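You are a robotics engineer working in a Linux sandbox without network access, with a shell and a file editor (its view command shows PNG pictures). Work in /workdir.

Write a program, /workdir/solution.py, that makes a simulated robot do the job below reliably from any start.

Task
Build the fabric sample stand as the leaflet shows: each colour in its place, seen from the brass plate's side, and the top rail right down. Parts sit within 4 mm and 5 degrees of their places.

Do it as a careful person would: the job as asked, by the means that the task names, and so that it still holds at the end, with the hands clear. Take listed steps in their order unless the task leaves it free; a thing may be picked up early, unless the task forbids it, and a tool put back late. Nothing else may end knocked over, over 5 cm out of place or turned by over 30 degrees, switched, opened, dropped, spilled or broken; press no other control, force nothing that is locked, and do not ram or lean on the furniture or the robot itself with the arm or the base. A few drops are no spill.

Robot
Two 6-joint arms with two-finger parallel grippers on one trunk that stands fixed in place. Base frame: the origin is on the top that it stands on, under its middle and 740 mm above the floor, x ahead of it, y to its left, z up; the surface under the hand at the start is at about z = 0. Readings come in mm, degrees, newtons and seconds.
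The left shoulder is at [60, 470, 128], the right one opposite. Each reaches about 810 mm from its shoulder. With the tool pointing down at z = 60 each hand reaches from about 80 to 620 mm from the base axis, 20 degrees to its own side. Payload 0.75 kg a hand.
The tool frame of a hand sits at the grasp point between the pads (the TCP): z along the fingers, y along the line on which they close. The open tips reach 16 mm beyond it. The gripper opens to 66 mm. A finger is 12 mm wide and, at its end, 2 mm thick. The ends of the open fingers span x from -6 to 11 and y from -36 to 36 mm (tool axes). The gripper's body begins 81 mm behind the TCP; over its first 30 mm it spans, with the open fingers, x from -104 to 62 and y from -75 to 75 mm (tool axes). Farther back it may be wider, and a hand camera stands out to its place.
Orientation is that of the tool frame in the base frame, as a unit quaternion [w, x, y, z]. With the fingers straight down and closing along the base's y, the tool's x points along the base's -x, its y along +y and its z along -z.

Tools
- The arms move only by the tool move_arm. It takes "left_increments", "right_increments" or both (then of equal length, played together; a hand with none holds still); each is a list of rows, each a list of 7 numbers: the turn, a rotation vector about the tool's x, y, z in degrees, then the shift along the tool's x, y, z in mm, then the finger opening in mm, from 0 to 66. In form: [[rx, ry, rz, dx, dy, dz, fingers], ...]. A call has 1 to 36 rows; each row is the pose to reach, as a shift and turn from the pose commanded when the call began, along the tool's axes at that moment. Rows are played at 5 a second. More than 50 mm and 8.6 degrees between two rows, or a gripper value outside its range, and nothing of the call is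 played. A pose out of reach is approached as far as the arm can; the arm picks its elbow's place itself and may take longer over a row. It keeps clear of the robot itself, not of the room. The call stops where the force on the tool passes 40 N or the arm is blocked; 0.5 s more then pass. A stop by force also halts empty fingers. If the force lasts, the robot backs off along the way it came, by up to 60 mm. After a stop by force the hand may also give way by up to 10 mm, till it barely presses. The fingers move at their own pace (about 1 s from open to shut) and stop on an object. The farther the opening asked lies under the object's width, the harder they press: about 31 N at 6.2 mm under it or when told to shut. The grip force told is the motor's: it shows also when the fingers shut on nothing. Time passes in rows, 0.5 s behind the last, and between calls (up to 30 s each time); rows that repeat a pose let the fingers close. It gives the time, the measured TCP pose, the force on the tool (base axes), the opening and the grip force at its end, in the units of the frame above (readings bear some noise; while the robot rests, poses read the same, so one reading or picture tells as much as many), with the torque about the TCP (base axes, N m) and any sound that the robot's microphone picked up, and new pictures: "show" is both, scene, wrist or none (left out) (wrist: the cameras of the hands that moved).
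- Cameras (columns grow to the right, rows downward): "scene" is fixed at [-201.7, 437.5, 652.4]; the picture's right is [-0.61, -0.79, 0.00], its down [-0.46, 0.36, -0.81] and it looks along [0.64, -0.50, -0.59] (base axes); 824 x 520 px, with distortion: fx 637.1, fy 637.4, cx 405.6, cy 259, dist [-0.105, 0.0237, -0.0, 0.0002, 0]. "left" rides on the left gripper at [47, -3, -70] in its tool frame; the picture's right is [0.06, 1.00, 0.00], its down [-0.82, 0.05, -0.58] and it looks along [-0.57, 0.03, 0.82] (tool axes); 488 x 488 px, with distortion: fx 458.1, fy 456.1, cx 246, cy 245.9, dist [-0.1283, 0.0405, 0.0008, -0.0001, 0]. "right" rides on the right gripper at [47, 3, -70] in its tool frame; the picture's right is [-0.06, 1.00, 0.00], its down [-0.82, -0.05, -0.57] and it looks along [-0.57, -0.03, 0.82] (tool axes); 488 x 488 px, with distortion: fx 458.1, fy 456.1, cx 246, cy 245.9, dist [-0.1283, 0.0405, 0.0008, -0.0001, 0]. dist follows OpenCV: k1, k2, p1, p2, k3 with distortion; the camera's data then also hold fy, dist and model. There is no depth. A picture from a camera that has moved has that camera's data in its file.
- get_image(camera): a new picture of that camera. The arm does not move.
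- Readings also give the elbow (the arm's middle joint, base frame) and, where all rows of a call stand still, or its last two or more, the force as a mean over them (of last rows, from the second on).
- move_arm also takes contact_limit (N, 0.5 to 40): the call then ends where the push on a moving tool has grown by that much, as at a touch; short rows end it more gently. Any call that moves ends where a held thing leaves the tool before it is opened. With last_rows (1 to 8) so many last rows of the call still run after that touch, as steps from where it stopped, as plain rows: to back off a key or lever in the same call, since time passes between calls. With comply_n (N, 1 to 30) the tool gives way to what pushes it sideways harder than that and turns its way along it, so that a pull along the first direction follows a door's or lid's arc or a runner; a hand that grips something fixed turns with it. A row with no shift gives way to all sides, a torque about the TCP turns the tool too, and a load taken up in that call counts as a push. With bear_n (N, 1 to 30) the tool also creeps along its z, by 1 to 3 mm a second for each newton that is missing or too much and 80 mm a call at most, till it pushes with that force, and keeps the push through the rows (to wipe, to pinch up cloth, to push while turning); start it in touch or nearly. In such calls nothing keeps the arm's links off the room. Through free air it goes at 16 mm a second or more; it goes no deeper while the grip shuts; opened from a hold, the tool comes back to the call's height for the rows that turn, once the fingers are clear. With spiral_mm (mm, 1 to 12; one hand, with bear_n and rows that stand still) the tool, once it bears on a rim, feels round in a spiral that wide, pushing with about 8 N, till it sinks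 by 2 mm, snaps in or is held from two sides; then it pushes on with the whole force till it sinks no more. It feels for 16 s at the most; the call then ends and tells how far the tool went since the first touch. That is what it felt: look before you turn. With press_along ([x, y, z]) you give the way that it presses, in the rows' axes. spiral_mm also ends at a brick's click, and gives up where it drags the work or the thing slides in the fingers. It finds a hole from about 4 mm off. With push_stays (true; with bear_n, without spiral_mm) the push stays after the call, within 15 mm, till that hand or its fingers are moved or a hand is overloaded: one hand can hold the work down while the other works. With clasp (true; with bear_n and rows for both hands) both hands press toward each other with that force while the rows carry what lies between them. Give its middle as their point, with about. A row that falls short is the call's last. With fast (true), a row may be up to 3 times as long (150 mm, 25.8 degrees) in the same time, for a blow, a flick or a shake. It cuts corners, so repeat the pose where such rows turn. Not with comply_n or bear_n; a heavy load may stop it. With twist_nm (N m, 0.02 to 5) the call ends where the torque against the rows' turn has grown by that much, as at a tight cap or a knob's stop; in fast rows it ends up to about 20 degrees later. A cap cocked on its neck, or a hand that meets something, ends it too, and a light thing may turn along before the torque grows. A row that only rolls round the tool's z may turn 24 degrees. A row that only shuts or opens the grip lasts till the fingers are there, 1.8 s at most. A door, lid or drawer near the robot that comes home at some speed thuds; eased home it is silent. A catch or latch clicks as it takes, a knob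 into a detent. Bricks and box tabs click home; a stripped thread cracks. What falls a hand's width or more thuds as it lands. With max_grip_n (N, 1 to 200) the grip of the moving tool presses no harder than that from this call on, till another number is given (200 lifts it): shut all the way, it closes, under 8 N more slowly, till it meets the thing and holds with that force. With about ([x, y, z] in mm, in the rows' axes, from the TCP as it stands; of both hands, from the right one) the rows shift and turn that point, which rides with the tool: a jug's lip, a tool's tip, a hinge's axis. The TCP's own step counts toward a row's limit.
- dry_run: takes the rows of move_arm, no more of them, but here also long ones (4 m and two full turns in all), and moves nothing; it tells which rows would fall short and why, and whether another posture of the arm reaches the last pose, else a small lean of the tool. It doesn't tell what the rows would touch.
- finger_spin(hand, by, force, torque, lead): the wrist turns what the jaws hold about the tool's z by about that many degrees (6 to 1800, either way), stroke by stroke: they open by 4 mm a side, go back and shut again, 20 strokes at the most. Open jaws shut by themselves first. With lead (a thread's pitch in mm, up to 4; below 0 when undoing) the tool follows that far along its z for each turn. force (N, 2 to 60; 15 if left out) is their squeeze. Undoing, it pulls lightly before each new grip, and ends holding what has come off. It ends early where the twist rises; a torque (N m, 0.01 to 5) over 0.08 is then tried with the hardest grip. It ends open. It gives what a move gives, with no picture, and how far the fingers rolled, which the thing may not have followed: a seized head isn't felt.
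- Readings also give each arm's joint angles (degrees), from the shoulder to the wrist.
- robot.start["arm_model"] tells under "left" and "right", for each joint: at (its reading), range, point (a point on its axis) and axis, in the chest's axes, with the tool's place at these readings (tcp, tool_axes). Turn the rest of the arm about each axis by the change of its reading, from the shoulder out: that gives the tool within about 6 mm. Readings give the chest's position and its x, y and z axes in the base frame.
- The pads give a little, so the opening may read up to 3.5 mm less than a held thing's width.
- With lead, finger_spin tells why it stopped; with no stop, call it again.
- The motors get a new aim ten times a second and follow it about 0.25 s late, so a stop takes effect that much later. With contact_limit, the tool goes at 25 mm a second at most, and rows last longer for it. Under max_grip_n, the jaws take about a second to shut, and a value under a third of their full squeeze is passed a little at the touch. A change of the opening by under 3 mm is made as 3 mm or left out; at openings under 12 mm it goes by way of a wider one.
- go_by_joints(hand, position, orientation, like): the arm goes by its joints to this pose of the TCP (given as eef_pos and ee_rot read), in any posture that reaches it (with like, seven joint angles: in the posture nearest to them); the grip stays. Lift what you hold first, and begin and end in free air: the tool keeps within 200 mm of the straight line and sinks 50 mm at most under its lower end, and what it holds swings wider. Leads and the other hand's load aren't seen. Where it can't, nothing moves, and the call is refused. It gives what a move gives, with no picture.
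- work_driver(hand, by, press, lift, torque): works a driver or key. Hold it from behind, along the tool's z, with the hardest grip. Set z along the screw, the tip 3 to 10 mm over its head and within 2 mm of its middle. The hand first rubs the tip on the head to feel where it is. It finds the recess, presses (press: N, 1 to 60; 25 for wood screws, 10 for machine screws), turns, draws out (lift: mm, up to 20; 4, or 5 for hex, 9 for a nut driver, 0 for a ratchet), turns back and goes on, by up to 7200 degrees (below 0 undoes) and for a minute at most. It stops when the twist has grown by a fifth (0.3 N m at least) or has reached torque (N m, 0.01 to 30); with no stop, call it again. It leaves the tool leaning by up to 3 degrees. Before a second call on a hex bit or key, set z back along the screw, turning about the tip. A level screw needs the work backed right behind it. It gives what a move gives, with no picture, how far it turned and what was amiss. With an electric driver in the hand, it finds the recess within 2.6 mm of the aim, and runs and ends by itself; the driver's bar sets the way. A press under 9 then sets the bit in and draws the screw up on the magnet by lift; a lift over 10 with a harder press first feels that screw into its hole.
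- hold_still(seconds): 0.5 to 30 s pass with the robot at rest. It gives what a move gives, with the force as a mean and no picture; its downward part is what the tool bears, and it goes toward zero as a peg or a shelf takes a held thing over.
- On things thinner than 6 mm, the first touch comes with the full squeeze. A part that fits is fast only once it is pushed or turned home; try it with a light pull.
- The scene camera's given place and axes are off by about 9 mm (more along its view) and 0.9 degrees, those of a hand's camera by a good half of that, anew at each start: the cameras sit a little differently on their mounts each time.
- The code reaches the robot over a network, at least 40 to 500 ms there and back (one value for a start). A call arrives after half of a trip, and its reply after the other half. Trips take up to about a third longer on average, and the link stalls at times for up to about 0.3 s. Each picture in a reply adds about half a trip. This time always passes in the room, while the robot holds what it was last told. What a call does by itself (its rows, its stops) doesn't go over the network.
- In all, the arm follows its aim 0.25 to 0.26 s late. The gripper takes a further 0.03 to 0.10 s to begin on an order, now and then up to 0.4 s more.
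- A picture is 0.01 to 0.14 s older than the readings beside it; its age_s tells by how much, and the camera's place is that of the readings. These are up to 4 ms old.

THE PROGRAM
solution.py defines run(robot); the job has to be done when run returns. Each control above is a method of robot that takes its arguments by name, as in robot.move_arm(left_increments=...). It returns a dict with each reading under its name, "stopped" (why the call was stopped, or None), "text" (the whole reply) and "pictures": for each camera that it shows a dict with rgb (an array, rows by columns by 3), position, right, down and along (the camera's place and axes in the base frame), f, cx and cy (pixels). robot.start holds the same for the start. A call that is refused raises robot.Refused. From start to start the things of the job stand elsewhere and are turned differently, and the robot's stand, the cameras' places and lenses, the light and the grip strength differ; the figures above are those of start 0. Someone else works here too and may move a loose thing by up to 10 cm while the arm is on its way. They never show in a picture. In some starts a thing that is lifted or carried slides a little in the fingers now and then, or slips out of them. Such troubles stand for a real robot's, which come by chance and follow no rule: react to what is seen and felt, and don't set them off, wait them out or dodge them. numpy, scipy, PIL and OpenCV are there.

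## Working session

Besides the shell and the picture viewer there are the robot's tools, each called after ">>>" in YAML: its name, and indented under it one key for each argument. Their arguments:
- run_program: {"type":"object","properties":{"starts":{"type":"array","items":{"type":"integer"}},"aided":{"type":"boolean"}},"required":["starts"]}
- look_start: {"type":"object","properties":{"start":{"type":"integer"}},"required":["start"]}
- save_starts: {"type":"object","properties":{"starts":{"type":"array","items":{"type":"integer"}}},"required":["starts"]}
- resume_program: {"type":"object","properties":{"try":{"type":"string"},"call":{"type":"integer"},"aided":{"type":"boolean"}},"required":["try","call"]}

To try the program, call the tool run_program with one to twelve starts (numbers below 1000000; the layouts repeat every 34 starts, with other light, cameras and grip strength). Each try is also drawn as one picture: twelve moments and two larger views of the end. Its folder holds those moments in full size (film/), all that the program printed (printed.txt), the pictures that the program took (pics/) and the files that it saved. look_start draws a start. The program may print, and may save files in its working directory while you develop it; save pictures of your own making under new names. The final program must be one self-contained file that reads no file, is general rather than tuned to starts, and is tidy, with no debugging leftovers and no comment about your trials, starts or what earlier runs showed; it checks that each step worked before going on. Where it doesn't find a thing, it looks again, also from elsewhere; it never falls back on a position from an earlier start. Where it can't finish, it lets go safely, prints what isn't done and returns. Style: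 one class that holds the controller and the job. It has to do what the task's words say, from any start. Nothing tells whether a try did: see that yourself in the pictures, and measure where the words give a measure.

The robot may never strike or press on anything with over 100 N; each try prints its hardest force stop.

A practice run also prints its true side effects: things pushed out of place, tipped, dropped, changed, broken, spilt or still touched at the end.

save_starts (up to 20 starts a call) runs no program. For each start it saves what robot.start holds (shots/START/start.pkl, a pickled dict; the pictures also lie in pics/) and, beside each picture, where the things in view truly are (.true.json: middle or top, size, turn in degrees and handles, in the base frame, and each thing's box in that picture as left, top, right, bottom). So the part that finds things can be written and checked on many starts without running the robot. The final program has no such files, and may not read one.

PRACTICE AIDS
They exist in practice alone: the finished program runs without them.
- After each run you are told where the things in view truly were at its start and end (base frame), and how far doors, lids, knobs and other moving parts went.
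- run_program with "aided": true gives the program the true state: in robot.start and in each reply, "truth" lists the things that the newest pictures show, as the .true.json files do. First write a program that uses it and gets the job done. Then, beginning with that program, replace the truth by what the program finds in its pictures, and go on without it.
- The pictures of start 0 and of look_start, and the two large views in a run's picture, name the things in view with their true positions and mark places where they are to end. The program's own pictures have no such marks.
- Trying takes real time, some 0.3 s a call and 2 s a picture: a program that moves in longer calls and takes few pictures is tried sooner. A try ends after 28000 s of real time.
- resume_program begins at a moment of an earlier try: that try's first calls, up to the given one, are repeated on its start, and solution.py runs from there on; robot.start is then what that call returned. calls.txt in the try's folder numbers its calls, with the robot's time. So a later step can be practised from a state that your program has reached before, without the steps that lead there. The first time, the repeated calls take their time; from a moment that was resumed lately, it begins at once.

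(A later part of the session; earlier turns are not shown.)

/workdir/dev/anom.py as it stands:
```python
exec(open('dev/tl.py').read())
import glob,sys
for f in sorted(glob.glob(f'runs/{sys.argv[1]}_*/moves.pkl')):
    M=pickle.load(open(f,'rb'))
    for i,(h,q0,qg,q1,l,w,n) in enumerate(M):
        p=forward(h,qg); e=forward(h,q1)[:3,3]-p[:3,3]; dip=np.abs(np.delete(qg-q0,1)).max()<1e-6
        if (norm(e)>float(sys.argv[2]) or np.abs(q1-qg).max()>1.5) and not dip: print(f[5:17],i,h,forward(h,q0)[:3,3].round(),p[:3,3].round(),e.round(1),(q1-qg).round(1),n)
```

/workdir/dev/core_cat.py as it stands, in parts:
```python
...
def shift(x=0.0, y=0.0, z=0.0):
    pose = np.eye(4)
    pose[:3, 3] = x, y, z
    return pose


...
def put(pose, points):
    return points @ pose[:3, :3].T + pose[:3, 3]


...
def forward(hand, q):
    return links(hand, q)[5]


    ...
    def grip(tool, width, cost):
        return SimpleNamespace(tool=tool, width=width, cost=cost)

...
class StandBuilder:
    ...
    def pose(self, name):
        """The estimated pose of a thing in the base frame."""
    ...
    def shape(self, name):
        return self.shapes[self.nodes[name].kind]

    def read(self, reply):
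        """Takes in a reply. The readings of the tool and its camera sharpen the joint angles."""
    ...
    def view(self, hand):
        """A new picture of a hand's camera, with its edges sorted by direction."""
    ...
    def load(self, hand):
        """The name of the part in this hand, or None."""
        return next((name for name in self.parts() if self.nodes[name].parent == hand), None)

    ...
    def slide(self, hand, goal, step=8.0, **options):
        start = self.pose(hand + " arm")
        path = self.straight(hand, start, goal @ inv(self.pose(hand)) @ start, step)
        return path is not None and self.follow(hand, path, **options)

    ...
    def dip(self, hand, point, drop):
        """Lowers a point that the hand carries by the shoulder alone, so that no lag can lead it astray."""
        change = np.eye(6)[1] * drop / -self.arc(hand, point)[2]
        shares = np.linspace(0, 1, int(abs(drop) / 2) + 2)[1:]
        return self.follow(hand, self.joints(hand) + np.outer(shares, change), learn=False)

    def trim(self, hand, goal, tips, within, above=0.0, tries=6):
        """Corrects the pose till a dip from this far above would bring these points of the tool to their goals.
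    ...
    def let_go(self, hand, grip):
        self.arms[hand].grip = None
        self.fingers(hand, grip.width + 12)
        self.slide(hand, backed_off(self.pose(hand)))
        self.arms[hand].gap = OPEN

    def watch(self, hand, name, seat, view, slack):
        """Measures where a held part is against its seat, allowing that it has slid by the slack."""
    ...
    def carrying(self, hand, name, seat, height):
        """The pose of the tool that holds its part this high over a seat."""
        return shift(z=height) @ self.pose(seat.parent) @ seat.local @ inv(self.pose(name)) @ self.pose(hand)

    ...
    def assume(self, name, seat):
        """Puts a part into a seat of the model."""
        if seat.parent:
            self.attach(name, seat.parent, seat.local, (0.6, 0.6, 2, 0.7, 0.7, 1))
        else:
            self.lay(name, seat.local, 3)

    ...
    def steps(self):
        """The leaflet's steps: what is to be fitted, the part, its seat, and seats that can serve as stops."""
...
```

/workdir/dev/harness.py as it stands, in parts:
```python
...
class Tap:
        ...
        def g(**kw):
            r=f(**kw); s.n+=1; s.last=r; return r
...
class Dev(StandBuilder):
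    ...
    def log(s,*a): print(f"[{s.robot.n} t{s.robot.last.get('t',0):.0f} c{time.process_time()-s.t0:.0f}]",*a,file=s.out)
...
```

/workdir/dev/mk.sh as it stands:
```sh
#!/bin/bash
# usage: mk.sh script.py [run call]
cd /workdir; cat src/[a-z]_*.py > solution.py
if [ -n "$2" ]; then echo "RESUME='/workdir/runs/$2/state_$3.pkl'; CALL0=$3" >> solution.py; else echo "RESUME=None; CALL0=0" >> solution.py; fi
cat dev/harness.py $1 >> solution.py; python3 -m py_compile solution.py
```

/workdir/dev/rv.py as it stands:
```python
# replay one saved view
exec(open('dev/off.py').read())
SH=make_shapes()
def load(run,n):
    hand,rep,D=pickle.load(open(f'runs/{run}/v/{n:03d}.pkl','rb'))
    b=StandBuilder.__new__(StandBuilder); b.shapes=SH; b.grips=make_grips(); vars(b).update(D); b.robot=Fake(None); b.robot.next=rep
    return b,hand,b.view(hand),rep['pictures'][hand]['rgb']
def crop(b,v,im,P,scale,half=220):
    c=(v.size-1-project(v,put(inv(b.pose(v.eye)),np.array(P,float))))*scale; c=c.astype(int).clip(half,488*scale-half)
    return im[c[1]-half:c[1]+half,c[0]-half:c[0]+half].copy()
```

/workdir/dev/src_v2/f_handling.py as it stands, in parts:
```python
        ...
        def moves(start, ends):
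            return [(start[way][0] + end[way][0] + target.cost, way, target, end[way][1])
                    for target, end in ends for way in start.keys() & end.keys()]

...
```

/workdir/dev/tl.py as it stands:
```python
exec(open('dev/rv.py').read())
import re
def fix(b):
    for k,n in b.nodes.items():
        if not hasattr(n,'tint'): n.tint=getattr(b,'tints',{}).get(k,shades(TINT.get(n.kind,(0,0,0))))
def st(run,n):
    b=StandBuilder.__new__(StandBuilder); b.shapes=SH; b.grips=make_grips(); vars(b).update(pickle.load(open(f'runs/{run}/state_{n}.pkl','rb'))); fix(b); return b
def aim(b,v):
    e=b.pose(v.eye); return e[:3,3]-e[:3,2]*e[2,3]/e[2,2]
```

```bash
cd /workdir && cat runs/039_start209/out.txt | cut -c1-220 | sed -n 1,200p; ls runs/039_start209; sed -n 50,125p runs/039_start209/calls.txt | cut -c1-200
```

```text
[6 t15 c3] spot 1 base 0.79 [346.1 -57.3  -0.    0.    0.   -1.3]
[8 t21 c6] spot 2 base 0.73 [345.6 -57.7  -0.1  -0.    0.   -1.6]
[10 t27 c6] fit 3 r {'base': 0.99} [-0.   0.6 -0.4  0.   0.1  0.1]
[12 t32 c6] fit 4 r {'base': 0.99} [ 2.   1.3  4.2  0.2 -0.   0.2]
[14 t38 c7] fit 5 r {'base': 0.97} [-0.4  0.  -1.7 -0.  -0.1  0.2]
[16 t45 c7] fit 6 r {'base': 1.0} [-4.3  0.7 -0.3  0.5  0.7  0.1]
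[18 t54 c7] fit 7 r {'base': 0.91} [ 2.2  0.7  1.2 -0.2  0.2  0.1]
[21 t65 c8] fit 8 r {'base': 0.95} [-0.2  0.1 -0.  -0.1  0.1  0. ]
[23 t72 c12] spot 9 right rack 0.72 [ 259.3 -332.2    0.1   -0.    -0.   -25.2]
[23 t72 c12]   TINT 9 right tile 0 [-0.54 -0.96  0.53] [-0.54 -0.96  0.53] 4.44
[23 t72 c12]   TINT 9 right tile 1 [-0.24  0.14  1.27] [-0.24  0.14  1.27] 5.1
[23 t72 c12]   TINT 9 right tile 2 [ 0.24 -0.26 -0.33] [ 0.24 -0.26 -0.33] 1.71
[23 t72 c12]   TINT 9 right tile 3 [-0.77 -0.25 -0.4 ] [-0.77 -0.25 -0.4 ] 2.1
[25 t81 c15] spot 10 rail 0.56 [ 485.8 -167.4   -0.1   -0.    -0.    -0.7]
[28 t95 c15] fit 11 l {'base': 0.99} [-33.6  -3.1  10.9  -2.    2.7  -1.3]
[30 t99 c15] fit 12 l {'base': 1.0} [-2.1 -1.4 -2.2  0.2  0.6 -0.3]
[32 t105 c16] fit 13 l {'base': 1.0} [ 1.5  2.8 -3.7 -0.3 -0.3  0. ]
[34 t112 c16] fit 14 l {'base': 0.96} [-0.2 -0.3  0.4 -0.2 -0.   0.1]
[36 t118 c16] fit 15 l {'base': 1.0} [ 1.   1.6  0.7  0.2  0.  -0. ]
[39 t128 c17] fit 16 l {'base': 0.87} [-0.9  0.6 -0.2 -0.1  0.1 -0.2]
[41 t136 c22] spot 17 left rack 0.73 [234.5 232.7  -0.   -0.    0.  -25.6]
[43 t144 c27] spot 18 left rack 0.68 [234.6 232.4  -0.   -0.    0.  -25.7]
[43 t144 c27]   TINT 18 left tile 0 [-0.55  1.53 -0.06] [-0.55  1.53 -0.06] 6.14
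[43 t144 c27]   TINT 18 left tile 1 [-0.09  0.59 -0.44] [-0.09  0.59 -0.44] 2.93
[43 t144 c27]   TINT 18 left tile 2 [-0.5  -1.65 -0.45] [-0.5  -1.65 -0.45] 6.89
[43 t144 c27]   TINT 18 left tile 3 [-0.41 -1.02 -1.19] [-0.41 -1.02 -1.19] 6.3
[45 t154 c32] spot 19 post rack 0.52 [484.6 230.   -0.1   0.   -0.    5.2]
[47 t163 c39] spot 20 post rack 0.51 [484.9 230.5  -0.1  -0.   -0.    5.3]
[48 t173 c39] TINTS {'right tile 0': [-0.5400000214576721, -0.9599999785423279, 0.5299999713897705], 'right tile 1': [-0.23999999463558197, 0.14000000059604645, 1.2699999809265137], 'right tile 2': [0.23999999463558197, 
[48 t173 c39] MARK survey
[48 t173 c39] STEPS [('the yellow tile', 'right tile 1'), ('the teal tile', 'left tile 2'), ('the red tile', 'left tile 0'), ('the black tile', 'right tile 3'), ('the blue tile', 'left tile 3'), ('the white tile', 'right
[48 t173 c42] PLAN post 4 left lean 60 [0.  0.5] to [ 337. -183.   12.    0.    0.    0.] fall 0.0
[50 t185 c43] fit 21 l {'post rack': 0.25, 'post 0': 0.75, 'post 1': 0.88, 'post 2': 0.8, 'post 3': 0.87, 'post 4': 0.88} [-1.8  1.8 -2.   0.   0.3  0.1]
[52 t189 c43]   trim 0 [0.5 0.5 0.4] [ 0.4  0.1 -0.3]
[55 t194 c43]   trim 2 [ 0.1  0.  -0.7] [0.2 0.2 0.1]
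[57 t200 c43] TAKE post 4 True 20.8 [-0.  -0.3  1.3 -0.2  0.   0. ]
[58 t200 c43] LIFTED post 4 42 est [473.7 326.4 122.8] [0.3 0.1 5.7] true ([473.0, 320.0, 102.0], -86.0, 7)
[62 t219 c45] fit 23 r {'base': 0.92} [-0.7  1.   1.   0.1  0.2  0.1]
[62 t219 c45] fit 23 r {'post 4': 0.93} [ -1.1 -10.  -11.7  -6.3   0.3   1.2]
[62 t219 c45]   watch True hd 10 rel [-4.2 -8.7 33.4 -6.1  1.1  1.2] slip [ -0.1 -10.7 -11.   -6.3   0.    0.8] est [ 334.7 -184.5  117.9] [-6.   1.3  1.4] true ([334.0, -188.0, 107.0], -91.0, 6)
[63 t221 c45] fit 24 l {'post 4': 0.67} [-0.8  3.2  0.1  0.1 -0.4  0.3]
[64 t223 c45]   slid [-3.1 -2.  33.6 -0.5  0.1 -0. ] [-12.0, 18.1, 1.1] 20.8
[70 t230 c45]   trim 6 [ 0.8 -1.6  8.2  0.9 -1.6  8. ] [-0.5 -0.3 -0.2]
[71 t231 c45] fit 25 r {'base': 0.9} [-0.5  0.2  0.1  0.   0.1  0. ]
[71 t231 c45] fit 25 r {'post 4': 0.0} [ 0.  0. -0. -0.  0. -0.]
[71 t231 c46] fit 25 r {'post 4': 0.95} [-0.9 -5.5 -6.6 -2.2  0.2  0.4]
[71 t231 c46]   watch True hd 10 rel [ 0.3 -6.8 22.6 -2.7 -0.2  0.2] slip [ -0.4 -14.1 -17.3  -8.4  -0.2   1.3] est [ 337.7 -186.9  107.4] [-2.6  0.   0.2] true ([336.0, -189.0, 107.0], -92.0, 3)
[74 t242 c46] fit 26 r {'base': 0.94} [ 0.   0.3  0.6  0.  -0.   0. ]
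[74 t242 c46] fit 26 r {'post 4': 0.98} [-0.1 -0.3  0.5 -0.1  0.5 -0.6]
[74 t242 c46]   watch True hd 58 rel [ 0.9 -6.8 22.7 -2.7  0.2 -0.4] slip [ -1.2 -14.3 -16.8  -8.4   0.1   0.7] est [ 338.8 -186.8  107.6] [-2.7  0.5 -0.3] true ([337.0, -189.0, 107.0], -92.0, 3)
[80 t253 c46]   trim 6 [0.3 2.3 4.1 0.4 2.3 3.9] [-0.9 -0.3 -0.1]
[81 t254 c46] fit 27 r {'base': 0.98} [ 0.1  0.1 -0.1 -0.  -0.   0. ]
[81 t254 c46] fit 27 r {'post 4': 0.99} [-0.1 -0.6  0.  -0.1 -0.1 -0.1]
[81 t254 c46]   watch True hd 58 rel [ 0.6  1.5 25.6 -1.1 -0.4 -0.2] slip [ -1.1 -14.7 -16.8  -8.6   0.1   0.7] est [ 337.6 -180.6  110.5] [-1.  -0.2 -0.1] true ([336.0, -183.0, 109.0], -91.0, 1)
[82 t256 c46]   trim 1 [ 0.4 -0.5  8.4  0.5 -0.5  7.9] [-1.4 -0.8 -0.2]
[83 t259 c46]   slid [-1.1  2.5  5.1  0.3 -0.1 -0.4] dip 14.3 [ 0.04  1.91  0.09  0.01 -0.01 -0.34] [-17.0, 27.6, -4.2]
[84 t261 c46]   slid [-0.8  1.1 12.2 -0.1 -0.2 -0.3] dip -3.0 [ 0.03 -0.02 -1.13 -0.3   0.58  0.61] [15.6, -26.2, 3.3]
[85 t264 c46]   slid [-2.2 -5.2  0.3 -1.1  0.2 -0.3] [14.0, -23.3, 14.1] 20.8
[90 t280 c47] fit 28 r {'base': 0.98, 'post 4': 0.75} [ 0.7  0.7 -0.1  0.1  0.1  0. ]
[90 t280 c47] CONFIRM post 4 True base est [ 337.7 -183.3   85.3] [0.2 0.4 0.1] true ([335.0, -186.0, 85.0], -90.0, 0)
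[90 t280 c47] LEAVE post 4 True [-0.1  0.4  0.4  0.2  0.1 -0.1] est [ 337.7 -183.3   85.3] [0.2 0.4 0.1] true ([335.0, -186.0, 85.0], -90.0, 0)
[90 t280 c47] INSTALL post 4 True
[90 t280 c47] MARK post 4
[104 t0 c50] PLAN post 3 left lean 45 [0.  0.7] to [ 337. -115.   12.    0.    0.    0.] fall 0.0
[106 t294 c51] fit 29 l {'post rack': 0.95, 'post 0': 0.88, 'post 1': 0.64, 'post 2': 0.81, 'post 3': 0.96} [-0.9 -0.9 -0.4 -0.   0.2 -0. ]
[110 t301 c51] TAKE post 3 False 32.9 [  3.8 -40.9 -28.2   4.4   0.6   2.7]
[110 t301 c51] RECOVER post 3
[110 t301 c51] MARK mishap
[117 t329 c57] spot 30 base 0.71 [336.9 -48.4   0.1  -0.   -0.    0.1]
[119 t337 c62] spot 31 base 0.68 [337.2 -48.6   0.   -0.   -0.    0. ]
[119 t337 c62] SEARCH base right [337.2 -48.6   0.   -0.   -0.    0. ]
[122 t352 c69] spot 32 right rack 0.73 [ 256.6 -328.5    0.1   -0.    -0.   -24.2]
[124 t361 c77] spot 33 right rack 0.71 [ 256.6 -328.6    0.1   -0.    -0.   -24.2]
[124 t361 c77] SEARCH right rack right [ 256.6 -328.6    0.1   -0.    -0.   -24.2]
[127 t377 c81] spot 34 rail 0.24 [ 481.3 -159.9   -0.1   -0.     0.     0.1]
[129 t384 c85] spot 35 rail 0.37 [ 480.6 -160.3   -0.1   -0.    -0.     0.1]
[129 t384 c85] SEARCH rail right [ 480.6 -160.3   -0.1   -0.    -0.     0.1]
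[132 t398 c91] spot 36 left rack 0.71 [235.1 231.1  -0.   -0.   -0.  -25.8]
[134 t407 c96] spot 37 left rack 0.66 [235.1 231.4   0.    0.    0.  -25.8]
[134 t407 c96] SEARCH left rack left [235.1 231.4   0.    0.    0.  -25.8]
[137 t420 c102] spot 38 post rack 0.69 [485.  230.    0.1   0.    0.    5.3]
[139 t430 c108] spot 39 post rack 0.63 [484.6 230.3   0.2   0.    0.    5.4]
[139 t430 c108] SEARCH post rack left [484.6 230.3   0.2   0.    0.    5.4]
[142 t442 c108] fit 40 l {'post rack': 0.92, 'post 0': 0.96, 'post 1': 0.95, 'post 2': 0.95, 'post 3': 0.77} [ 0.   0.2 -0.1 -0.   0.2 -0.1]
[144 t449 c108] fit 41 l {'post rack': 1.0, 'post 0': 0.95, 'post 1': 0.97, 'post 2': 0.96, 'post 3': 0.98} [ 0.6  0.3 -0.8  0.1  0.  -0.1]
[144 t449 c108] CONFIRM post 3 True post rack est [480.4 277.8  80.9] [0.1 0.  5. ] true ([479.0, 274.0, 81.0], -85.0, 0)
[144 t449 c108] RECOVERED post 3 True
[158 t0 c112] PLAN post 3 left lean 60 [0.  0.5] to [ 337. -117.   12.   -0.   -0.   -0.] fall 0.0
[160 t461 c112] fit 42 l {'post rack': 0.25, 'post 0': 0.0, 'post 1': 0.0, 'post 2': 0.0, 'post 3': 0.96} [-0.7  0.2 -0.   0.   0.   0. ]
[164 t468 c112] TAKE post 3 False 32.9 [ 10.4 -47.9  -5.1   4.4  -1.    3.5]
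[164 t468 c112] RECOVER post 3
[164 t468 c112] MARK mishap
[171 t490 c121] spot 43 base 0.7 [337.3 -48.5  -0.    0.   -0.   -0. ]
[173 t502 c127] spot 44 base 0.68 [337.1 -48.6   0.    0.   -0.   -0. ]
[173 t502 c127] SEARCH base right [337.1 -48.6   0.    0.   -0.   -0. ]
[176 t517 c134] spot 45 right rack 0.71 [ 256.4 -328.6    0.1   -0.    -0.   -24.3]
[178 t525 c139] spot 46 right rack 0.7 [ 256.7 -328.7    0.     0.    -0.   -24.3]
[178 t525 c139] SEARCH right rack right [ 256.7 -328.7    0.     0.    -0.   -24.3]
[181 t540 c143] spot 47 rail 0.53 [ 480.6 -160.1   -0.1   -0.    -0.     0. ]
[183 t546 c145] spot 48 rail 0.47 [ 481.2 -160.6   -0.1   -0.    -0.     0.1]
[183 t546 c145] SEARCH rail right [ 481.2 -160.6   -0.1   -0.    -0.     0.1]
[186 t558 c152] spot 49 left rack 0.71 [235.1 231.1   0.    0.    0.  -25.9]
[188 t568 c157] spot 50 left rack 0.71 [235.1 231.5  -0.    0.    0.  -25.9]
[188 t568 c157] SEARCH left rack left [235.1 231.5  -0.    0.    0.  -25.9]
[191 t582 c163] spot 51 post rack 0.39 [485.9 229.4  -0.1   0.    0.    5. ]
[193 t591 c171] spot 52 post rack 0.63 [485.6 229.8  -0.1  -0.    0.    5.2]
[193 t591 c171] SEARCH post rack left [485.6 229.8  -0.1  -0.    0.    5.2]
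[196 t606 c171] fit 53 l {'post rack': 0.84, 'post 0': 0.93, 'post 1': 0.95, 'post 2': 0.97, 'post 3': 0.8} [-0.2  0.6 -0.  -0.   0.1  0. ]
[198 t612 c171] fit 54 l {'post rack': 1.0, 'post 0': 0.97, 'post 1': 0.93, 'post 2': 1.0, 'post 3': 0.98} [ 0.3  0.8 -0.6  0.1  0.   0. ]
[198 t612 c171] CONFIRM post 3 True post rack est [481.1 277.5  80.7] [ 0.1 -0.1  5.5] true ([479.0, 274.0, 81.0], -84.0, 0)
[198 t612 c171] RECOVERED post 3 True
[212 t0 c176] PLAN post 3 left lean 35 [0.  0.8] to [ 337. -117.   12.    0.   -0.   -0.] fall 0.0
[214 t624 c176] fit 55 l {'post rack': 1.0, 'post 0': 0.47, 'post 1': 1.0, 'post 2': 0.98, 'post 3': 0.96} [-1.2  0.4  0.2 -0.  -0.   0.2]
[218 t631 c176] TAKE post 3 False 32.9 [  3.1 -26.5 -37.3   4.1   0.5   2.7]
[218 t631 c176] RECOVER post 3
[218 t631 c176] MARK mishap
[224 t651 c183] spot 56 base 0.69 [337.4 -49.    0.1   0.   -0.   -0. ]
[226 t661 c189] spot 57 base 0.68 [337.7 -49.    0.    0.   -0.   -0.1]
[226 t661 c189] SEARCH base right [337.7 -49.    0.    0.   -0.   -0.1]
[229 t676 c197] spot 58 right rack 0.73 [ 257.  -328.5    0.1   -0.    -0.   -24.3]
[231 t686 c203] spot 59 right rack 0.71 [ 256.9 -328.7    0.     0.    -0.   -24.3]
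[231 t686 c203] SEARCH right rack right [ 256.9 -328.7    0.     0.    -0.   -24.3]
[234 t701 c207] spot 60 rail 0.57 [ 480.7 -160.2   -0.1   -0.     0.     0.1]
[236 t706 c209] spot 61 rail 0.37 [ 479.4 -160.3   -0.    -0.     0.     0.1]
[236 t706 c209] SEARCH rail right [ 479.4 -160.3   -0.    -0.     0.     0.1]
[239 t719 c215] spot 62 left rack 0.7 [234.8 231.2   0.    0.    0.  -25.9]
[241 t728 c220] spot 63 left rack 0.7 [234.9 231.4   0.    0.    0.  -26. ]
[241 t728 c220] SEARCH left rack left [234.9 231.4   0.    0.    0.  -26. ]
[244 t741 c227] spot 64 post rack 0.55 [484.5 229.6  -0.    0.    0.    5.2]
[246 t751 c233] spot 65 post rack 0.62 [485.  230.   -0.   -0.    0.    5.2]
[246 t751 c233] SEARCH post rack left [485.  230.   -0.   -0.    0.    5.2]
[249 t764 c233] fit 66 l {'post rack': 0.93, 'post 0': 0.91, 'post 1': 0.96, 'post 2': 0.97, 'post 3': 0.84} [-0.3  0.2 -0.4  0.   0.1 -0. ]
[251 t771 c233] fit 67 l {'post rack': 0.98, 'post 0': 0.92, 'post 1': 0.93, 'post 2': 0.98, 'post 3': 0.95} [ 0.3  0.2 -0.7  0.   0.  -0. ]
[251 t771 c233] CONFIRM post 3 True post rack est [480.6 277.4  80.9] [ 0.1 -0.1  5.4] true ([479.0, 274.0, 81.0], -84.0, 0)
[251 t771 c233] RECOVERED post 3 True
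[265 t0 c237] PLAN post 3 left lean 45 [0.  0.7] to [ 337. -117.   12.    0.   -0.   -0.] fall 0.0
[267 t783 c238] fit 68 l {'post rack': 0.94, 'post 0': 0.92, 'post 1': 0.58, 'post 2': 0.76, 'post 3': 0.99} [-1.1 -0.3  0.   0.   0.  -0. ]
[271 t790 c238] TAKE post 3 False 32.9 [  8.6 -37.6 -26.2   4.1  -0.8   3.3]
[271 t790 c238] RECOVER post 3
[271 t790 c238] MARK mishap
[278 t812 c243] spot 69 base 0.68 [336.4 -48.8   0.1   0.    0.   -0.1]
[280 t820 c248] spot 70 base 0.71 [336.5 -48.9   0.1   0.   -0.   -0.1]
[280 t820 c248] SEARCH base right [336.5 -48.9   0.1   0.   -0.   -0.1]
[283 t834 c253] spot 71 right rack 0.71 [ 256.2 -328.6    0.1    0.    -0.   -24.4]
[285 t841 c257] spot 72 right rack 0.71 [ 256.2 -328.8    0.     0.    -0.   -24.4]
[285 t841 c257] SEARCH right rack right [ 256.2 -328.8    0.     0.    -0.   -24.4]
[288 t855 c260] spot 73 rail 0.41 [ 480.2 -159.7   -0.1   -0.    -0.    -0. ]
[290 t860 c263] spot 74 rail 0.56 [ 479.9 -160.4   -0.    -0.    -0.    -0. ]
[290 t860 c263] SEARCH rail right [ 479.9 -160.4   -0.    -0.    -0.    -0. ]
[293 t872 c269] spot 75 left rack 0.7 [234.6 231.1  -0.    0.    0.  -26. ]
[295 t882 c274] spot 76 left rack 0.66 [234.7 231.3  -0.    0.    0.  -26. ]
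[295 t882 c274] SEARCH left rack left [234.7 231.3  -0.    0.    0.  -26. ]
[298 t895 c280] spot 77 post rack 0.68 [485.1 229.5  -0.1  -0.    0.    5.1]
[300 t904 c285] spot 78 post rack 0.63 [485.4 229.4  -0.1   0.    0.    5. ]
[300 t904 c285] SEARCH post rack left [485.4 229.4  -0.1   0.    0.    5. ]
[303 t917 c286] fit 79 l {'post rack': 0.95, 'post 0': 0.93, 'post 1': 0.96, 'post 2': 0.95, 'post 3': 0.94} [-0.5  0.7 -0.3  0.   0.2  0.1]
[305 t923 c286] fit 80 l {'post rack': 1.0, 'post 0': 0.92, 'post 1': 0.97, 'post 2': 0.98, 'post 3': 0.93} [-0.   0.4 -0.6  0.   0.   0. ]
[305 t923 c286] CONFIRM post 3 True post rack est [480.8 277.2  80.9] [ 0.1 -0.2  6.2] true ([479.0, 274.0, 81.0], -83.0, 0)
[305 t923 c286] RECOVERED post 3 True
[319 t0 c290] PLAN post 3 left lean 60 [0.  0.5] to [ 336. -117.   12.    0.   -0.   -0.] fall 0.0
[321 t936 c290] fit 81 l {'post rack': 0.38, 'post 0': 0.0, 'post 1': 0.0, 'post 2': 0.0, 'post 3': 0.99} [-1.  -0.   0.1 -0.   0.   0.1]
[325 t943 c290] TAKE post 3 False 32.9 [ 11.5 -47.9  -2.1   4.2  -1.5   3.8]
[325 t943 c290] RECOVER post 3
[325 t943 c290] MARK mishap
[332 t965 c296] spot 82 base 0.69 [336.2 -48.9   0.   -0.   -0.   -0.1]
[334 t973 c301] spot 83 base 0.72 [336.5 -49.1   0.    0.    0.   -0.1]
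[334 t973 c301] SEARCH base right [336.5 -49.1   0.    0.    0.   -0.1]
[337 t988 c307] spot 84 right rack 0.74 [ 255.9 -328.6    0.     0.    -0.   -24.4]
[339 t996 c314] spot 85 right rack 0.71 [ 256.2 -329.     0.     0.    -0.   -24.4]
[339 t996 c314] SEARCH right rack right [ 256.2 -329.     0.     0.    -0.   -24.4]
[342 t1011 c319] spot 86 rail 0.2 [ 479.8 -160.1   -0.1   -0.    -0.    -0.2]
[344 t1018 c321] spot 87 rail 0.36 [ 479.9 -160.6   -0.1   -0.    -0.     0. ]
[344 t1018 c322] SEARCH rail right [ 479.9 -160.6   -0.1   -0.    -0.     0. ]
[347 t1031 c329] spot 88 left rack 0.71 [234.6 231.1   0.   -0.    0.  -26.1]
[349 t1042 c336] spot 89 left rack 0.68 [235.  231.2  -0.    0.    0.  -26.1]
[349 t1042 c336] SEARCH left rack left [235.  231.2  -0.    0.    0.  -26.1]
[352 t1057 c343] spot 90 post rack 0.41 [485.7 229.1  -0.1   0.    0.    4.9]
[354 t1068 c350] spot 91 post rack 0.51 [484.4 229.7   0.    0.    0.    5.1]
[354 t1068 c351] SEARCH post rack left [484.4 229.7   0.    0.    0.    5.1]
[357 t1082 c351] fit 92 l {'post rack': 0.95, 'post 0': 0.94, 'post 1': 0.97, 'post 2': 0.95, 'post 3': 0.94} [ 0.4  0.1 -0.5  0.   0.1  0. ]
[359 t1089 c351] fit 93 l {'post rack': 1.0, 'post 0': 0.9, 'post 1': 1.0, 'post 2': 0.98, 'post 3': 0.96} [ 0.7  0.5 -0.7  0.1 -0.  -0. ]
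[359 t1089 c351] CONFIRM post 3 True post rack est [480.3 277.3  81.2] [ 0.  -0.2  7. ] true ([479.0, 274.0, 81.0], -82.0, 0)
[359 t1089 c351] RECOVERED post 3 True
[373 t0 c356] PLAN post 3 left lean 35 [0.  0.8] to [ 336. -117.   12.    0.    0.   -0.] fall 0.0
[375 t1101 c357] fit 94 l {'post rack': 1.0, 'post 0': 0.63, 'post 1': 0.62, 'post 2': 0.55, 'post 3': 0.99} [-1.  -0.2  0.2 -0.1  0.   0. ]
[379 t1109 c357] TAKE post 3 False 32.9 [  2.  -24.7 -41.    3.9   0.3   2.5]
[379 t1109 c357] RECOVER post 3
[379 t1109 c357] MARK mishap
[385 t1128 c363] spot 95 base 0.68 [336.4 -48.9   0.    0.    0.   -0.1]
[387 t1137 c368] spot 96 base 0.7 [336.4 -48.9   0.   -0.   -0.   -0.2]
[387 t1137 c368] SEARCH base right [336.4 -48.9   0.   -0.   -0.   -0.2]
[390 t1151 c375] spot 97 right rack 0.74 [ 256.1 -328.8    0.    -0.    -0.   -24.4]
[392 t1160 c381] spot 98 right rack 0.74 [ 256.  -329.2    0.     0.    -0.   -24.5]
[392 t1160 c381] SEARCH right rack right [ 256.  -329.2    0.     0.    -0.   -24.5]
[395 t1176 c385] spot 99 rail 0.45 [ 479.5 -160.3   -0.1   -0.    -0.    -0. ]
[397 t1182 c388] spot 100 rail 0.42 [ 480.2 -159.9   -0.1   -0.    -0.     0. ]
[397 t1182 c388] SEARCH rail right [ 480.2 -159.9   -0.1   -0.    -0.     0. ]
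[400 t1195 c394] spot 101 left rack 0.73 [234.7 230.9  -0.    0.    0.  -26.1]
[402 t1204 c399] spot 102 left rack 0.68 [234.8 231.1  -0.    0.    0.  -26.1]
[402 t1204 c399] SEARCH left rack left [234.8 231.1  -0.    0.    0.  -26.1]
calls.txt
film
film.png
moves.pkl
out.txt
pics
printed.txt
solution.py
state_110.pkl
state_164.pkl
state_218.pkl
state_271.pkl
state_325.pkl
state_379.pkl
state_48.pkl
state_90.pkl
v
50 185.3 s move_arm
51 187.4 s move_arm
52 189.1 s move_arm
53 191.1 s move_arm
54 192.8 s move_arm
55 194.4 s move_arm
56 195.8 s move_arm
57 199.5 s move_arm
58 200.3 s move_arm
59 209.5 s move_arm
60 211.4 s move_arm
61 218.5 s move_arm
62 219.3 s move_arm
63 220.7 s move_arm
64 222.7 s move_arm
65 223.9 s move_arm
66 225.2 s move_arm
67 226.4 s move_arm
68 227.7 s move_arm
69 228.9 s move_arm
70 230.1 s move_arm
71 231.0 s move_arm
72 239.3 s move_arm
73 241.1 s move_arm
74 242.0 s move_arm
75 244.7 s move_arm
76 245.9 s move_arm
77 247.3 s move_arm
78 249.5 s move_arm
79 251.6 s move_arm
80 252.9 s move_arm
81 253.7 s move_arm
82 255.6 s move_arm
83 258.7 s move_arm
84 260.7 s move_arm
85 263.8 s move_arm
86 265.6 s move_arm
87 269.1 s move_arm
88 277.0 s move_arm
89 278.9 s move_arm
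90 279.7 s move_arm
91 281.4 s dry_run
92 281.6 s dry_run
93 282.5 s dry_run
94 282.7 s dry_run
95 282.8 s dry_run
96 283.2 s dry_run
97 283.3 s dry_run
98 284.1 s dry_run
99 284.2 s dry_run
100 284.8 s dry_run
101 284.9 s dry_run
102 285.2 s dry_run
103 285.4 s dry_run
104 285.5 s dry_run
105 293.1 s move_arm
106 293.9 s move_arm
107 295.6 s move_arm
108 297.3 s move_arm
109 298.3 s move_arm
110 301.2 s move_arm
111 309.1 s move_arm
112 310.7 s move_arm
113 317.8 s move_arm
114 320.1 s move_arm
115 322.6 s move_arm
116 328.0 s move_arm
117 328.9 s move_arm
118 336.1 s move_arm
119 336.9 s move_arm
120 344.6 s move_arm
121 350.9 s move_arm
122 351.7 s move_arm
123 360.2 s move_arm
124 361.0 s move_arm
125 370.8 s move_arm
```

```bash
cd /workdir && python3 dev/anom.py 039 6 | grep 209 | head -40; cat > dev/t60.py <<'E'
exec(open('dev/tl.py').read())
M=pickle.load(open('runs/039_start209/moves.pkl','rb'))
for i,(h,q0,qg,q1,l,w,n) in enumerate(M[:62]):
    if i>40: print(i,h,q0.round(1),qg.round(1),(q1-qg).round(1),forward(h,qg)[:3,3].round(),(forward(h,q1)[:3,3]-forward(h,qg)[:3,3]).round(1),n)
E
python3 dev/t60.py; cat runs/039_start209/printed.txt | tail -20
```

```text
039_start209 32 left [ 337. -183.  184.] [ 339. -189.  178.] [-2.6 -0.8  5.7] [ 0.2 -0.4 -0.1  0.2 -0.   0.3] 2
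039_start209 43 left [ 338. -184.  183.] [ 337. -186.  184.] [  0.7   0.9 -11.4] [-0.1  1.1 -0.7 -0.5  1.   0.3] 1
039_start209 50 left [ 336. -191.  158.] [ 337. -156.  200.] [-1.2  3.8 -7.8] [-0.4 -2.4  7.   5.2 -5.  -6.6] 7
039_start209 52 left [ 336. -150.  193.] [477. 310. 182.] [  1.9   1.  -27. ] [-1.1  2.6  3.   3.9 -2.  -6.4] 31
039_start209 53 left [478. 311. 154.] [477. 302. 159.] [  0.4  -2.3 -19.3] [-0.5  2.   2.4  3.8 -1.6 -6.3] 2
039_start209 54 left [477. 299. 140.] [474. 332. 185.] [ -2.9  -1.5 -25.6] [-0.5  2.2  3.2  2.9 -1.4 -6. ] 8
039_start209 55 left [471. 330. 160.] [250. 380. 290.] [ -1.7   7.9 -25.6] [-4.3 -2.9  6.9  2.6 -5.4 -3.9] 37
039_start209 57 left [248. 388. 263.] [250. 380. 290.] [ -0.1   7.1 -25.6] [-3.7 -2.4  6.6  2.  -5.4 -3.4] 4
039_start209 58 left [250. 387. 264.] [250. 380. 290.] [  1.3   5.9 -27.3] [-3.5 -1.9  6.5  2.  -5.5 -3.3] 4
039_start209 61 left [252. 385. 265.] [250. 380. 290.] [  2.    7.  -28.4] [-4.  -1.6  6.6  2.1 -5.4 -3.8] 4
039_start209 64 left [253. 386. 263.] [250. 380. 290.] [  1.5   6.9 -30.1] [-3.9 -1.5  6.8  2.1 -5.4 -3.7] 4
039_start209 68 left [252. 387. 263.] [144. 360. 317.] [ -0.4  13.3 -24.8] [-4.4 -5.2  7.5  0.5 -4.9 -4.2] 12
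039_start209 69 left [144. 373. 293.] [144. 359. 338.] [  2.5  10.5 -26.4] [-4.3 -4.4  7.7  0.4 -5.2 -4.1] 6
039_start209 71 left [147. 369. 313.] [349. 309. 317.] [  1.1   6.5 -24.3] [-1.8 -2.4  7.5  1.1 -6.2 -1.9] 17
039_start209 72 left [351. 316. 293.] [349. 309. 347.] [  0.9   6.9 -25. ] [-1.9 -3.   8.5  1.3 -6.5 -1.7] 6
039_start209 74 left [350. 316. 322.] [248. 390. 294.] [ -1.4   6.9 -26.7] [-7.2 -2.4  6.5  5.8 -3.8 -7.3] 19
039_start209 75 left [247. 397. 267.] [349. 430. 351.] [  1.2   6.3 -31.5] [-2.9 -1.4  7.9  2.2 -5.4 -3.7] 19
039_start209 76 left [351. 436. 319.] [477. 316. 173.] [ -1.2  -4.6 -27.9] [ 0.2  4.   1.1  2.   0.5 -5. ] 18
039_start209 77 left [476. 311. 144.] [477. 307. 153.] [ -3.5  -6.6 -26.2] [ 0.3  3.8  1.5  2.8  0.5 -6. ] 2
039_start209 78 left [473. 300. 127.] [471. 340. 163.] [ -1.8  -4.7 -25.6] [ 0.2  3.6  1.5  2.1 -0.1 -5.4] 7
039_start209 79 left [469. 335. 137.] [250. 380. 290.] [ -0.4   7.9 -24.6] [-4.2 -3.   6.8  2.4 -5.8 -3.7] 36
039_start209 81 left [249. 388. 265.] [250. 380. 290.] [ -0.7   7.2 -26. ] [-3.9 -2.5  6.7  2.3 -5.4 -3.8] 4
039_start209 82 left [249. 387. 264.] [250. 380. 290.] [  2.2   5.4 -27.9] [-3.5 -1.6  6.5  2.  -5.6 -3.5] 4
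039_start209 85 left [253. 386. 264.] [250. 380. 290.] [  1.4   5.3 -28.4] [-3.5 -1.5  6.5  2.1 -5.2 -3.3] 4
039_start209 88 left [252. 385. 264.] [250. 380. 290.] [  1.8   6.  -28.5] [-3.7 -1.4  6.4  2.1 -5.2 -3.6] 4
039_start209 92 left [253. 386. 264.] [144. 359. 318.] [  1.   11.4 -25.1] [-4.  -4.5  7.3  0.4 -4.8 -4.1] 12
039_start209 93 left [146. 370. 293.] [144. 359. 339.] [  0.7  10.  -26.8] [-3.4 -4.5  7.8  0.3 -5.2 -3.2] 6
039_start209 95 left [145. 369. 313.] [349. 310. 318.] [  0.5   5.1 -25. ] [-1.4 -2.1  7.3  0.9 -5.9 -1.6] 18
039_start209 96 left [350. 315. 293.] [350. 309. 347.] [  0.8   8.6 -26.6] [-2.2 -3.1  9.1  1.3 -6.7 -2. ] 6
039_start209 98 left [352. 317. 321.] [249. 389. 294.] [  0.5   6.2 -28.7] [-7.  -1.6  6.4  5.6 -3.8 -7.2] 19
039_start209 99 left [250. 395. 265.] [350. 430. 351.] [  0.5   8.3 -31.1] [-3.3 -1.5  7.9  2.3 -5.1 -4. ] 19
039_start209 100 left [351. 438. 320.] [478. 303. 188.] [ -4.3  -4.  -31.3] [-0.2  2.   4.   3.  -2.7 -4.8] 14
039_start209 101 left [475. 299. 157.] [478. 297. 164.] [  1.4  -4.6 -17.5] [-0.3  1.5  2.4  3.6 -2.6 -5.4] 1
039_start209 102 left [479. 292. 146.] [476. 319. 197.] [ -3.1  -3.2 -25.8] [-0.3  1.4  3.9  2.9 -2.7 -5. ] 8
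039_start209 103 left [473. 316. 171.] [250. 380. 290.] [  1.6   5.8 -24.4] [-3.6 -2.   6.1  2.  -5.4 -3.3] 30
039_start209 105 left [252. 386. 265.] [250. 380. 290.] [  2.1   5.6 -26.8] [-3.8 -1.7  6.4  2.2 -5.5 -3.6] 4
039_start209 106 left [252. 386. 263.] [250. 380. 290.] [  1.5   5.3 -29.6] [-3.5 -1.7  6.9  2.1 -5.7 -3.4] 4
039_start209 109 left [252. 385. 263.] [250. 380. 290.] [  1.7   6.  -29.4] [-3.7 -1.6  6.8  2.1 -5.6 -3.6] 4
039_start209 112 left [252. 385. 263.] [250. 380. 290.] [  1.6   5.  -27.8] [-3.5 -1.5  6.4  2.1 -5.3 -3.4] 4
039_start209 116 left [252. 385. 264.] [144. 359. 318.] [  1.4  11.8 -25.2] [-4.5 -4.5  7.3  0.5 -4.8 -4.6] 12
41 left [ 60.   52.1  30.9  30.9  53.2 -39.9] [ 60.5  51.9  30.9  30.8  52.8 -39.6] [-0.2 -0.5  1.2 -0.3 -0.6 -0.6] [ 338. -186.  183.] [ 2.7  2.  -1.2] 1
42 left [ 60.3  51.4  32.   30.5  52.2 -40.2] [ 60.6  51.3  32.   30.6  52.  -39.8] [-0.1 -0.1  0.  -0.3  0.4  0.4] [ 337. -186.  183.] [ 0.9  1.5 -0.4] 1
43 left [ 60.5  51.3  32.   30.3  52.4 -39.5] [ 60.7  51.3  32.   30.2  51.9 -39.4] [-0.1  1.1 -0.7 -0.5  1.   0.3] [ 337. -186.  184.] [  0.7   0.9 -11.4] 1
44 left [ 60.6  52.4  31.3  29.7  53.  -39.1] [ 60.7  51.8  31.1  30.   52.5 -39. ] [ 0.1  0.4 -0.9 -0.   0.3  0.5] [ 337. -186.  183.] [-0.8 -1.5  1. ] 1
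45 left [ 60.8  52.2  30.3  30.   52.7 -38.5] [ 60.7  52.1  30.3  29.7  53.  -38.5] [-0.1 -0.2  0.5 -0.1  0.3 -0.2] [ 338. -186.  183.] [-0.   1.7 -1.7] 1
46 left [ 60.6  51.9  30.6  29.6  53.2 -38.7] [ 60.8  51.9  30.6  29.6  52.8 -38.6] [ 0.1 -0.1 -0.3 -0.3  0.3  0.1] [ 337. -186.  183.] [-0.6  0.1  2.4] 1
47 left [ 60.8  51.9  30.3  29.3  53.1 -38.5] [ 60.8  53.   30.3  29.3  53.1 -38.5] [ 0.   0.7  0.1  0.  -0.  -0.3] [ 337. -187.  172.] [-0.3 -0.5 -9.9] 8
48 left [ 60.9  53.8  30.4  29.3  53.1 -38.8] [ 60.9  53.5  30.4  29.3  53.1 -38.8] [ 0.   0.2 -1.1 -0.3  0.6  0.6] [ 337. -187.  165.] [ 0.1 -0.5  4.2] 2
49 left [ 60.9  53.8  29.2  29.   53.7 -38.2] [ 60.9  53.8  32.   29.9  51.2 -39.5] [ 0.1 -0.  -0.   1.2 -0.6 -0.7] [ 338. -189.  154.] [-1.7 -2.5  3.4] 6
50 left [ 60.9  53.7  32.1  31.3  50.6 -40.3] [ 59.   42.3  45.3  33.5  50.1 -43.7] [-0.4 -2.4  7.   5.2 -5.  -6.6] [ 337. -156.  200.] [-1.2  3.8 -7.8] 7
51 right [ 23.1 -42.5 148.9  31.8  44.2 -56. ] [103.6 -34.4 113.9 -28.4  95.8  75.9] [-0.3 -0.1 -0.   0.2 -0.2 -0.2] [ 108. -266.  288.] [0.1 0.2 0.2] 40
52 left [ 58.5  39.6  52.7  38.8  45.1 -50.5] [  2.8  11.   95.9  47.3  72.2 -96.6] [-1.1  2.6  3.   3.9 -2.  -6.4] [477. 310. 182.] [  1.9   1.  -27. ] 31
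53 left [   1.7   13.7   99.1   51.2   70.1 -103.4] [  4.   12.4  98.7  48.6  68.2 -98.6] [-0.5  2.   2.4  3.8 -1.6 -6.3] [477. 302. 159.] [  0.4  -2.3 -19.3] 2
54 left [   3.6   14.3  101.1   52.3   66.5 -104.9] [  -1.1   10.5   97.3   49.5   74.7 -101.5] [-0.5  2.2  3.2  2.9 -1.4 -6. ] [474. 332. 185.] [ -2.9  -1.5 -25.6] 8
55 left [  -1.6   12.7  100.5   52.4   73.3 -107.5] [ 26.4 -33.3 108.7  -1.1  94.6   6.2] [-4.3 -2.9  6.9  2.6 -5.4 -3.9] [250. 380. 290.] [ -1.7   7.9 -25.6] 37
56 right [103.4 -34.5 113.4 -28.3  95.8  75.8] [ 26.4 -33.3 108.7  -1.1  94.6   6.2] [ 0.2 -0.1 -0.1 -0.1  0.2 -0.2] [ 250. -380.  290.] [-0.6  0.   0.7] 30
57 left [ 22.1 -36.  115.8   1.5  89.2   2.4] [ 26.4 -33.3 108.7  -1.1  94.6   6.2] [-3.7 -2.4  6.6  2.  -5.4 -3.4] [250. 380. 290.] [ -0.1   7.1 -25.6] 4
58 left [ 22.7 -35.7 115.3   0.9  89.2   2.8] [ 26.4 -33.3 108.7  -1.1  94.6   6.2] [-3.5 -1.9  6.5  2.  -5.5 -3.3] [250. 380. 290.] [  1.3   5.9 -27.3] 4
59 right [ 26.5 -33.2 108.4  -1.2  94.7   6. ] [ 55.9  -0.   75.6   0.4 102.9  -4.2] [-0.1 -0.   0.3  0.  -0.2  0.2] [ 258. -175.  303.] [ 0.5 -0.2 -1.2] 19
60 right [ 55.6   0.   75.8   0.4 102.6  -4.1] [ 55.8   2.2  65.9   0.4 110.5  -4.1] [ 0.3  0.1 -0.1  0.   0.1  0.3] [ 258. -176.  338.] [-1.6  1.4 -0.4] 4
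61 left [ 23.  -34.9 114.8   0.8  89.2   3. ] [ 26.4 -33.3 108.7  -1.1  94.6   6.2] [-4.  -1.6  6.6  2.1 -5.4 -3.8] [250. 380. 290.] [  2.    7.  -28.4] 4
  File "solution.py", line 1491, in run
    try: script(b)
         ~~~~~~^^^
  File "solution.py", line 1501, in script
    b.build()
    ~~~~~~~^^
  File "solution.py", line 1365, in build
    if not self.install(name, seat, stops):
           ~~~~~~~~~~~~^^^^^^^^^^^^^^^^^^^
  File "solution.py", line 1448, in install
    r=super().install(name,*a); s.log('INSTALL',name,r); s.mark(name); return r
  File "solution.py", line 1338, in install
    if not self.recover(name, [origin] + [target] * taken):
           ~~~~~~~~~~~~^^^^^^^^^^^^^^^^^^^^^^^^^^^^^^^^^^^
  File "solution.py", line 1455, in recover
    s.nr=getattr(s,'nr',0)+1; assert s.nr<7; s.st=None; s.log('RECOVER',name); s.mark('mishap'); r=super().recover(name,*a); s.log('RECOVERED',name,r); return r
                                     ^^^^^^
AssertionError
```

```bash
cd /workdir && cp solution.py dev/last_dev.py && cat > solution.py <<'E'
def run(robot):
    print(robot.start['text'])
    print(robot.dry_run(left_increments=[[0,0,0,0,0,0,32]])['text'])
E
ls runs | tail -3
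```

```text
039_start207
039_start208
039_start209
```

>>> resume_program:
  try: "039_start209"
  call: 87
  aided: true

```text
start 209: the program ran to its end; ended at 269 s after 1 calls; force stops 0; side effects: none; picture: runs/040_start209/film.png
truly, at the start (base frame, mm): grooved post middle [475.0, 321.0, 81.0], turned -85.0 degrees; grooved post middle [479.0, 274.0, 81.0], turned -85.0 degrees; grooved post middle [483.0, 226.0, 81.0], turned -85.0 degrees; grooved post middle [487.0, 178.0, 81.0], turned -85.0 degrees; grooved post middle [491.0, 130.0, 81.0], turned -85.0 degrees; fabric tile middle [233.0, -319.0, 34.0], turned -114.0 degrees; fabric tile middle [255.0, 218.0, 34.0], turned -116.0 degrees; fabric tile middle [169.0, 260.0, 34.0], turned -116.0 degrees; fabric tile middle [320.0, -358.0, 34.0], turned -114.0 degrees; fabric tile middle [298.0, 197.0, 34.0], turned -116.0 degrees; fabric tile middle [277.0, -338.0, 34.0], turned -114.0 degrees; fabric tile middle [189.0, -299.0, 34.0], turned -114.0 degrees; fabric tile middle [212.0, 239.0, 34.0], turned -116.0 degrees; top rail middle [478.0, -161.0, 10.0], turned -90.0 degrees; model vase middle [313.0, 522.0, 19.0], turned -90.0 degrees; model drawer middle [390.0, 513.0, 10.0], turned -90.0 degrees
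truly, at the end (base frame, mm): grooved post middle [335.0, -186.0, 85.0], turned -90.0 degrees; grooved post middle [479.0, 274.0, 81.0], turned -85.0 degrees; grooved post middle [483.0, 226.0, 81.0], turned -85.0 degrees; grooved post middle [487.0, 178.0, 81.0], turned -85.0 degrees; grooved post middle [491.0, 130.0, 81.0], turned -85.0 degrees; fabric tile middle [233.0, -319.0, 34.0], turned -114.0 degrees; fabric tile middle [255.0, 218.0, 34.0], turned -116.0 degrees; fabric tile middle [169.0, 260.0, 34.0], turned -116.0 degrees; fabric tile middle [320.0, -358.0, 34.0], turned -114.0 degrees; fabric tile middle [298.0, 197.0, 34.0], turned -116.0 degrees; fabric tile middle [277.0, -338.0, 34.0], turned -114.0 degrees; fabric tile middle [189.0, -299.0, 34.0], turned -114.0 degrees; fabric tile middle [212.0, 239.0, 34.0], turned -116.0 degrees; top rail middle [478.0, -161.0, 10.0], turned -90.0 degrees; tile holder middle [255.0, -329.0, 10.0], turned -114.0 degrees; sample stand base middle [335.0, -50.0, 17.0], turned -90.0 degrees
t: 269.1
left_eef_pos: [338.9, -151.2, 200.4]
left_ee_rot: [0.325, 0.63, 0.615, -0.345]
left_ft_force: [15.5, -25.5, 1.1]
left_ft_torque: [-0.16, -0.2, 0.2]
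left_opening: 33.9
left_grip_force: 0.1
left_joint angles: [57.8, 39.6, 0.0, 52.5, 42.0, 45.0, -52.4]
left_elbow: [186.0, 269.0, 321.0]
right_eef_pos: [245.0, -310.8, 151.1]
right_ee_rot: [0.302, -0.463, 0.816, 0.169]
right_ft_force: [3.5, 1.1, -0.4]
right_ft_torque: [-0.01, 0.05, 0.03]
right_opening: 66.0
right_grip_force: 0.1
right_joint angles: [22.3, -42.8, 0.0, 149.4, 33.6, 44.2, -55.3]
right_elbow: [-87.9, -531.0, 389.1]
left joints allow a turn about the tool's z of: [120.0, -220.0]
chest position: [0.1, 0.0, 128.0]
chest axes: [[1.0, 0.0, 0.0], [0.0, 1.0, 0.0], [0.0, 0.0, 1.0]]
every row is in reach
```

```bash
cd /workdir && cat dev/rv.py; grep -n "def view" -A22 src/c_vision.py
```

```text
# replay one saved view
exec(open('dev/off.py').read())
SH=make_shapes()
def load(run,n):
    hand,rep,D=pickle.load(open(f'runs/{run}/v/{n:03d}.pkl','rb'))
    b=StandBuilder.__new__(StandBuilder); b.shapes=SH; b.grips=make_grips(); vars(b).update(D); b.robot=Fake(None); b.robot.next=rep
    return b,hand,b.view(hand),rep['pictures'][hand]['rgb']
def crop(b,v,im,P,scale,half=220):
    c=(v.size-1-project(v,put(inv(b.pose(v.eye)),np.array(P,float))))*scale; c=c.astype(int).clip(half,488*scale-half)
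    return im[c[1]-half:c[1]+half,c[0]-half:c[0]+half].copy()
4:    def view(self, hand):
5-        """A new picture of a hand's camera, with its edges sorted by direction."""
6-        still = {hand + "_increments": [[0, 0, 0, 0, 0, 0, self.arms[hand].gap]]}
7-        picture = self.read(self.robot.move_arm(**still, show="wrist"))["pictures"][hand]
8-        light = cv2.GaussianBlur(picture["rgb"].astype(np.float32), (0, 0), 0.6) + 25
9-        image = shades(np.log(light))
10-        soft = cv2.GaussianBlur(image, (0, 0), 1.0)
11-        dx, dy = cv2.Sobel(soft, -1, 1, 0) / 8, cv2.Sobel(soft, -1, 0, 1) / 8
12-        tensor = (dx * dx - dy * dy).sum(-1) + 2j * (dx * dy).sum(-1)
13-        gradient = np.sqrt(tensor) * 4000
14-        edges = cv2.Canny(np.int16(gradient.real), np.int16(gradient.imag), 45, 90, L2gradient=True) > 0
15-        gaps = [cv2.distanceTransform(np.uint8(~edges | (np.cos(np.angle(tensor) - k * np.pi / 4) < 0.75)),
16-                                      cv2.DIST_L2, 3) for k in range(8)]
17-        return SimpleNamespace(**vars(self.arms[hand].lens), light=light, gaps=np.array(gaps),
18-                               colours=cv2.GaussianBlur(image, (0, 0), 1.5))
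19-
20-    def visible(self, view, points, margin=4):
21-        """Which points lie in the picture with nothing of the model in front of them."""
22-        eye = self.pose(view.eye)
23-        inside = put(inv(eye), points)
24-        pixels = project(view, inside)
25-        clear = (inside[:, 2] > 30) & (pixels > margin).all(1) & (pixels < view.size - 1 - margin).all(1)
26-        bodies = [(self.shape(name), self.pose(name), -0.4) for name in self.parts()]
```

```bash
cd /workdir && cat > dev/s11.py <<'E'
def script(b):
    hand,rep,D=pickle.load(open('/workdir/runs/039_start209/v/027.pkl','rb'))
    real=b.robot.r
    class One:
        def move_arm(s,**k): return rep
    vars(b).update(D); b.robot.r=One(); v=b.view('right'); b.robot.r=real
    rd=Dev.read
    def read(s,reply):
        s.log('TEXT',reply['text'].replace('\n',' | ')[:900]); return rd(s,reply)
    Dev.read=read
    name='post 4'; hand='left'; seat=b.steps()[0][2]; b.st=seat; b.held=name
    b.arms[hand].grip=[g for g in b.grips['post'] if np.allclose(g.tool,b.arms[hand].grip.tool)][0]
    self=b; aside=(0,0)
    def tool(height): return self.carrying(hand, name, seat, height)
    def over_rim(): return self.pose(hand)[2, 3] - tool(seat.rim)[2, 3]
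    def lined_up():
        ends = np.outer((-0.9, 0.9), (0, self.shape(name).high[1], 0))
        tips = put(inv(self.pose(hand)) @ self.pose(name), ends)
        return self.trim(hand, shift(*aside) @ tool(seat.rim - 1), tips, 0.6, above=6)
    def enters(depth, least): return self.dip(hand, self.pose(name)[:3, 3], over_rim() + depth) and over_rim() < -least
    b.watch(hand,name,seat,v,0.2); lined_up()
    (enters(7, 1) or enters(11, 2)) and enters(14, 6)
    self.slide(hand, tool(-3), 3, learn=False)
    b.assume(name,seat); b.let_go(hand,b.arms[hand].grip)
    b.log(b.moves[-1])
E
dev/mk.sh dev/s11.py 039_start209 48; sed -i 's/CALL0=48/CALL0=80/' solution.py
```

```text
(no output)
```

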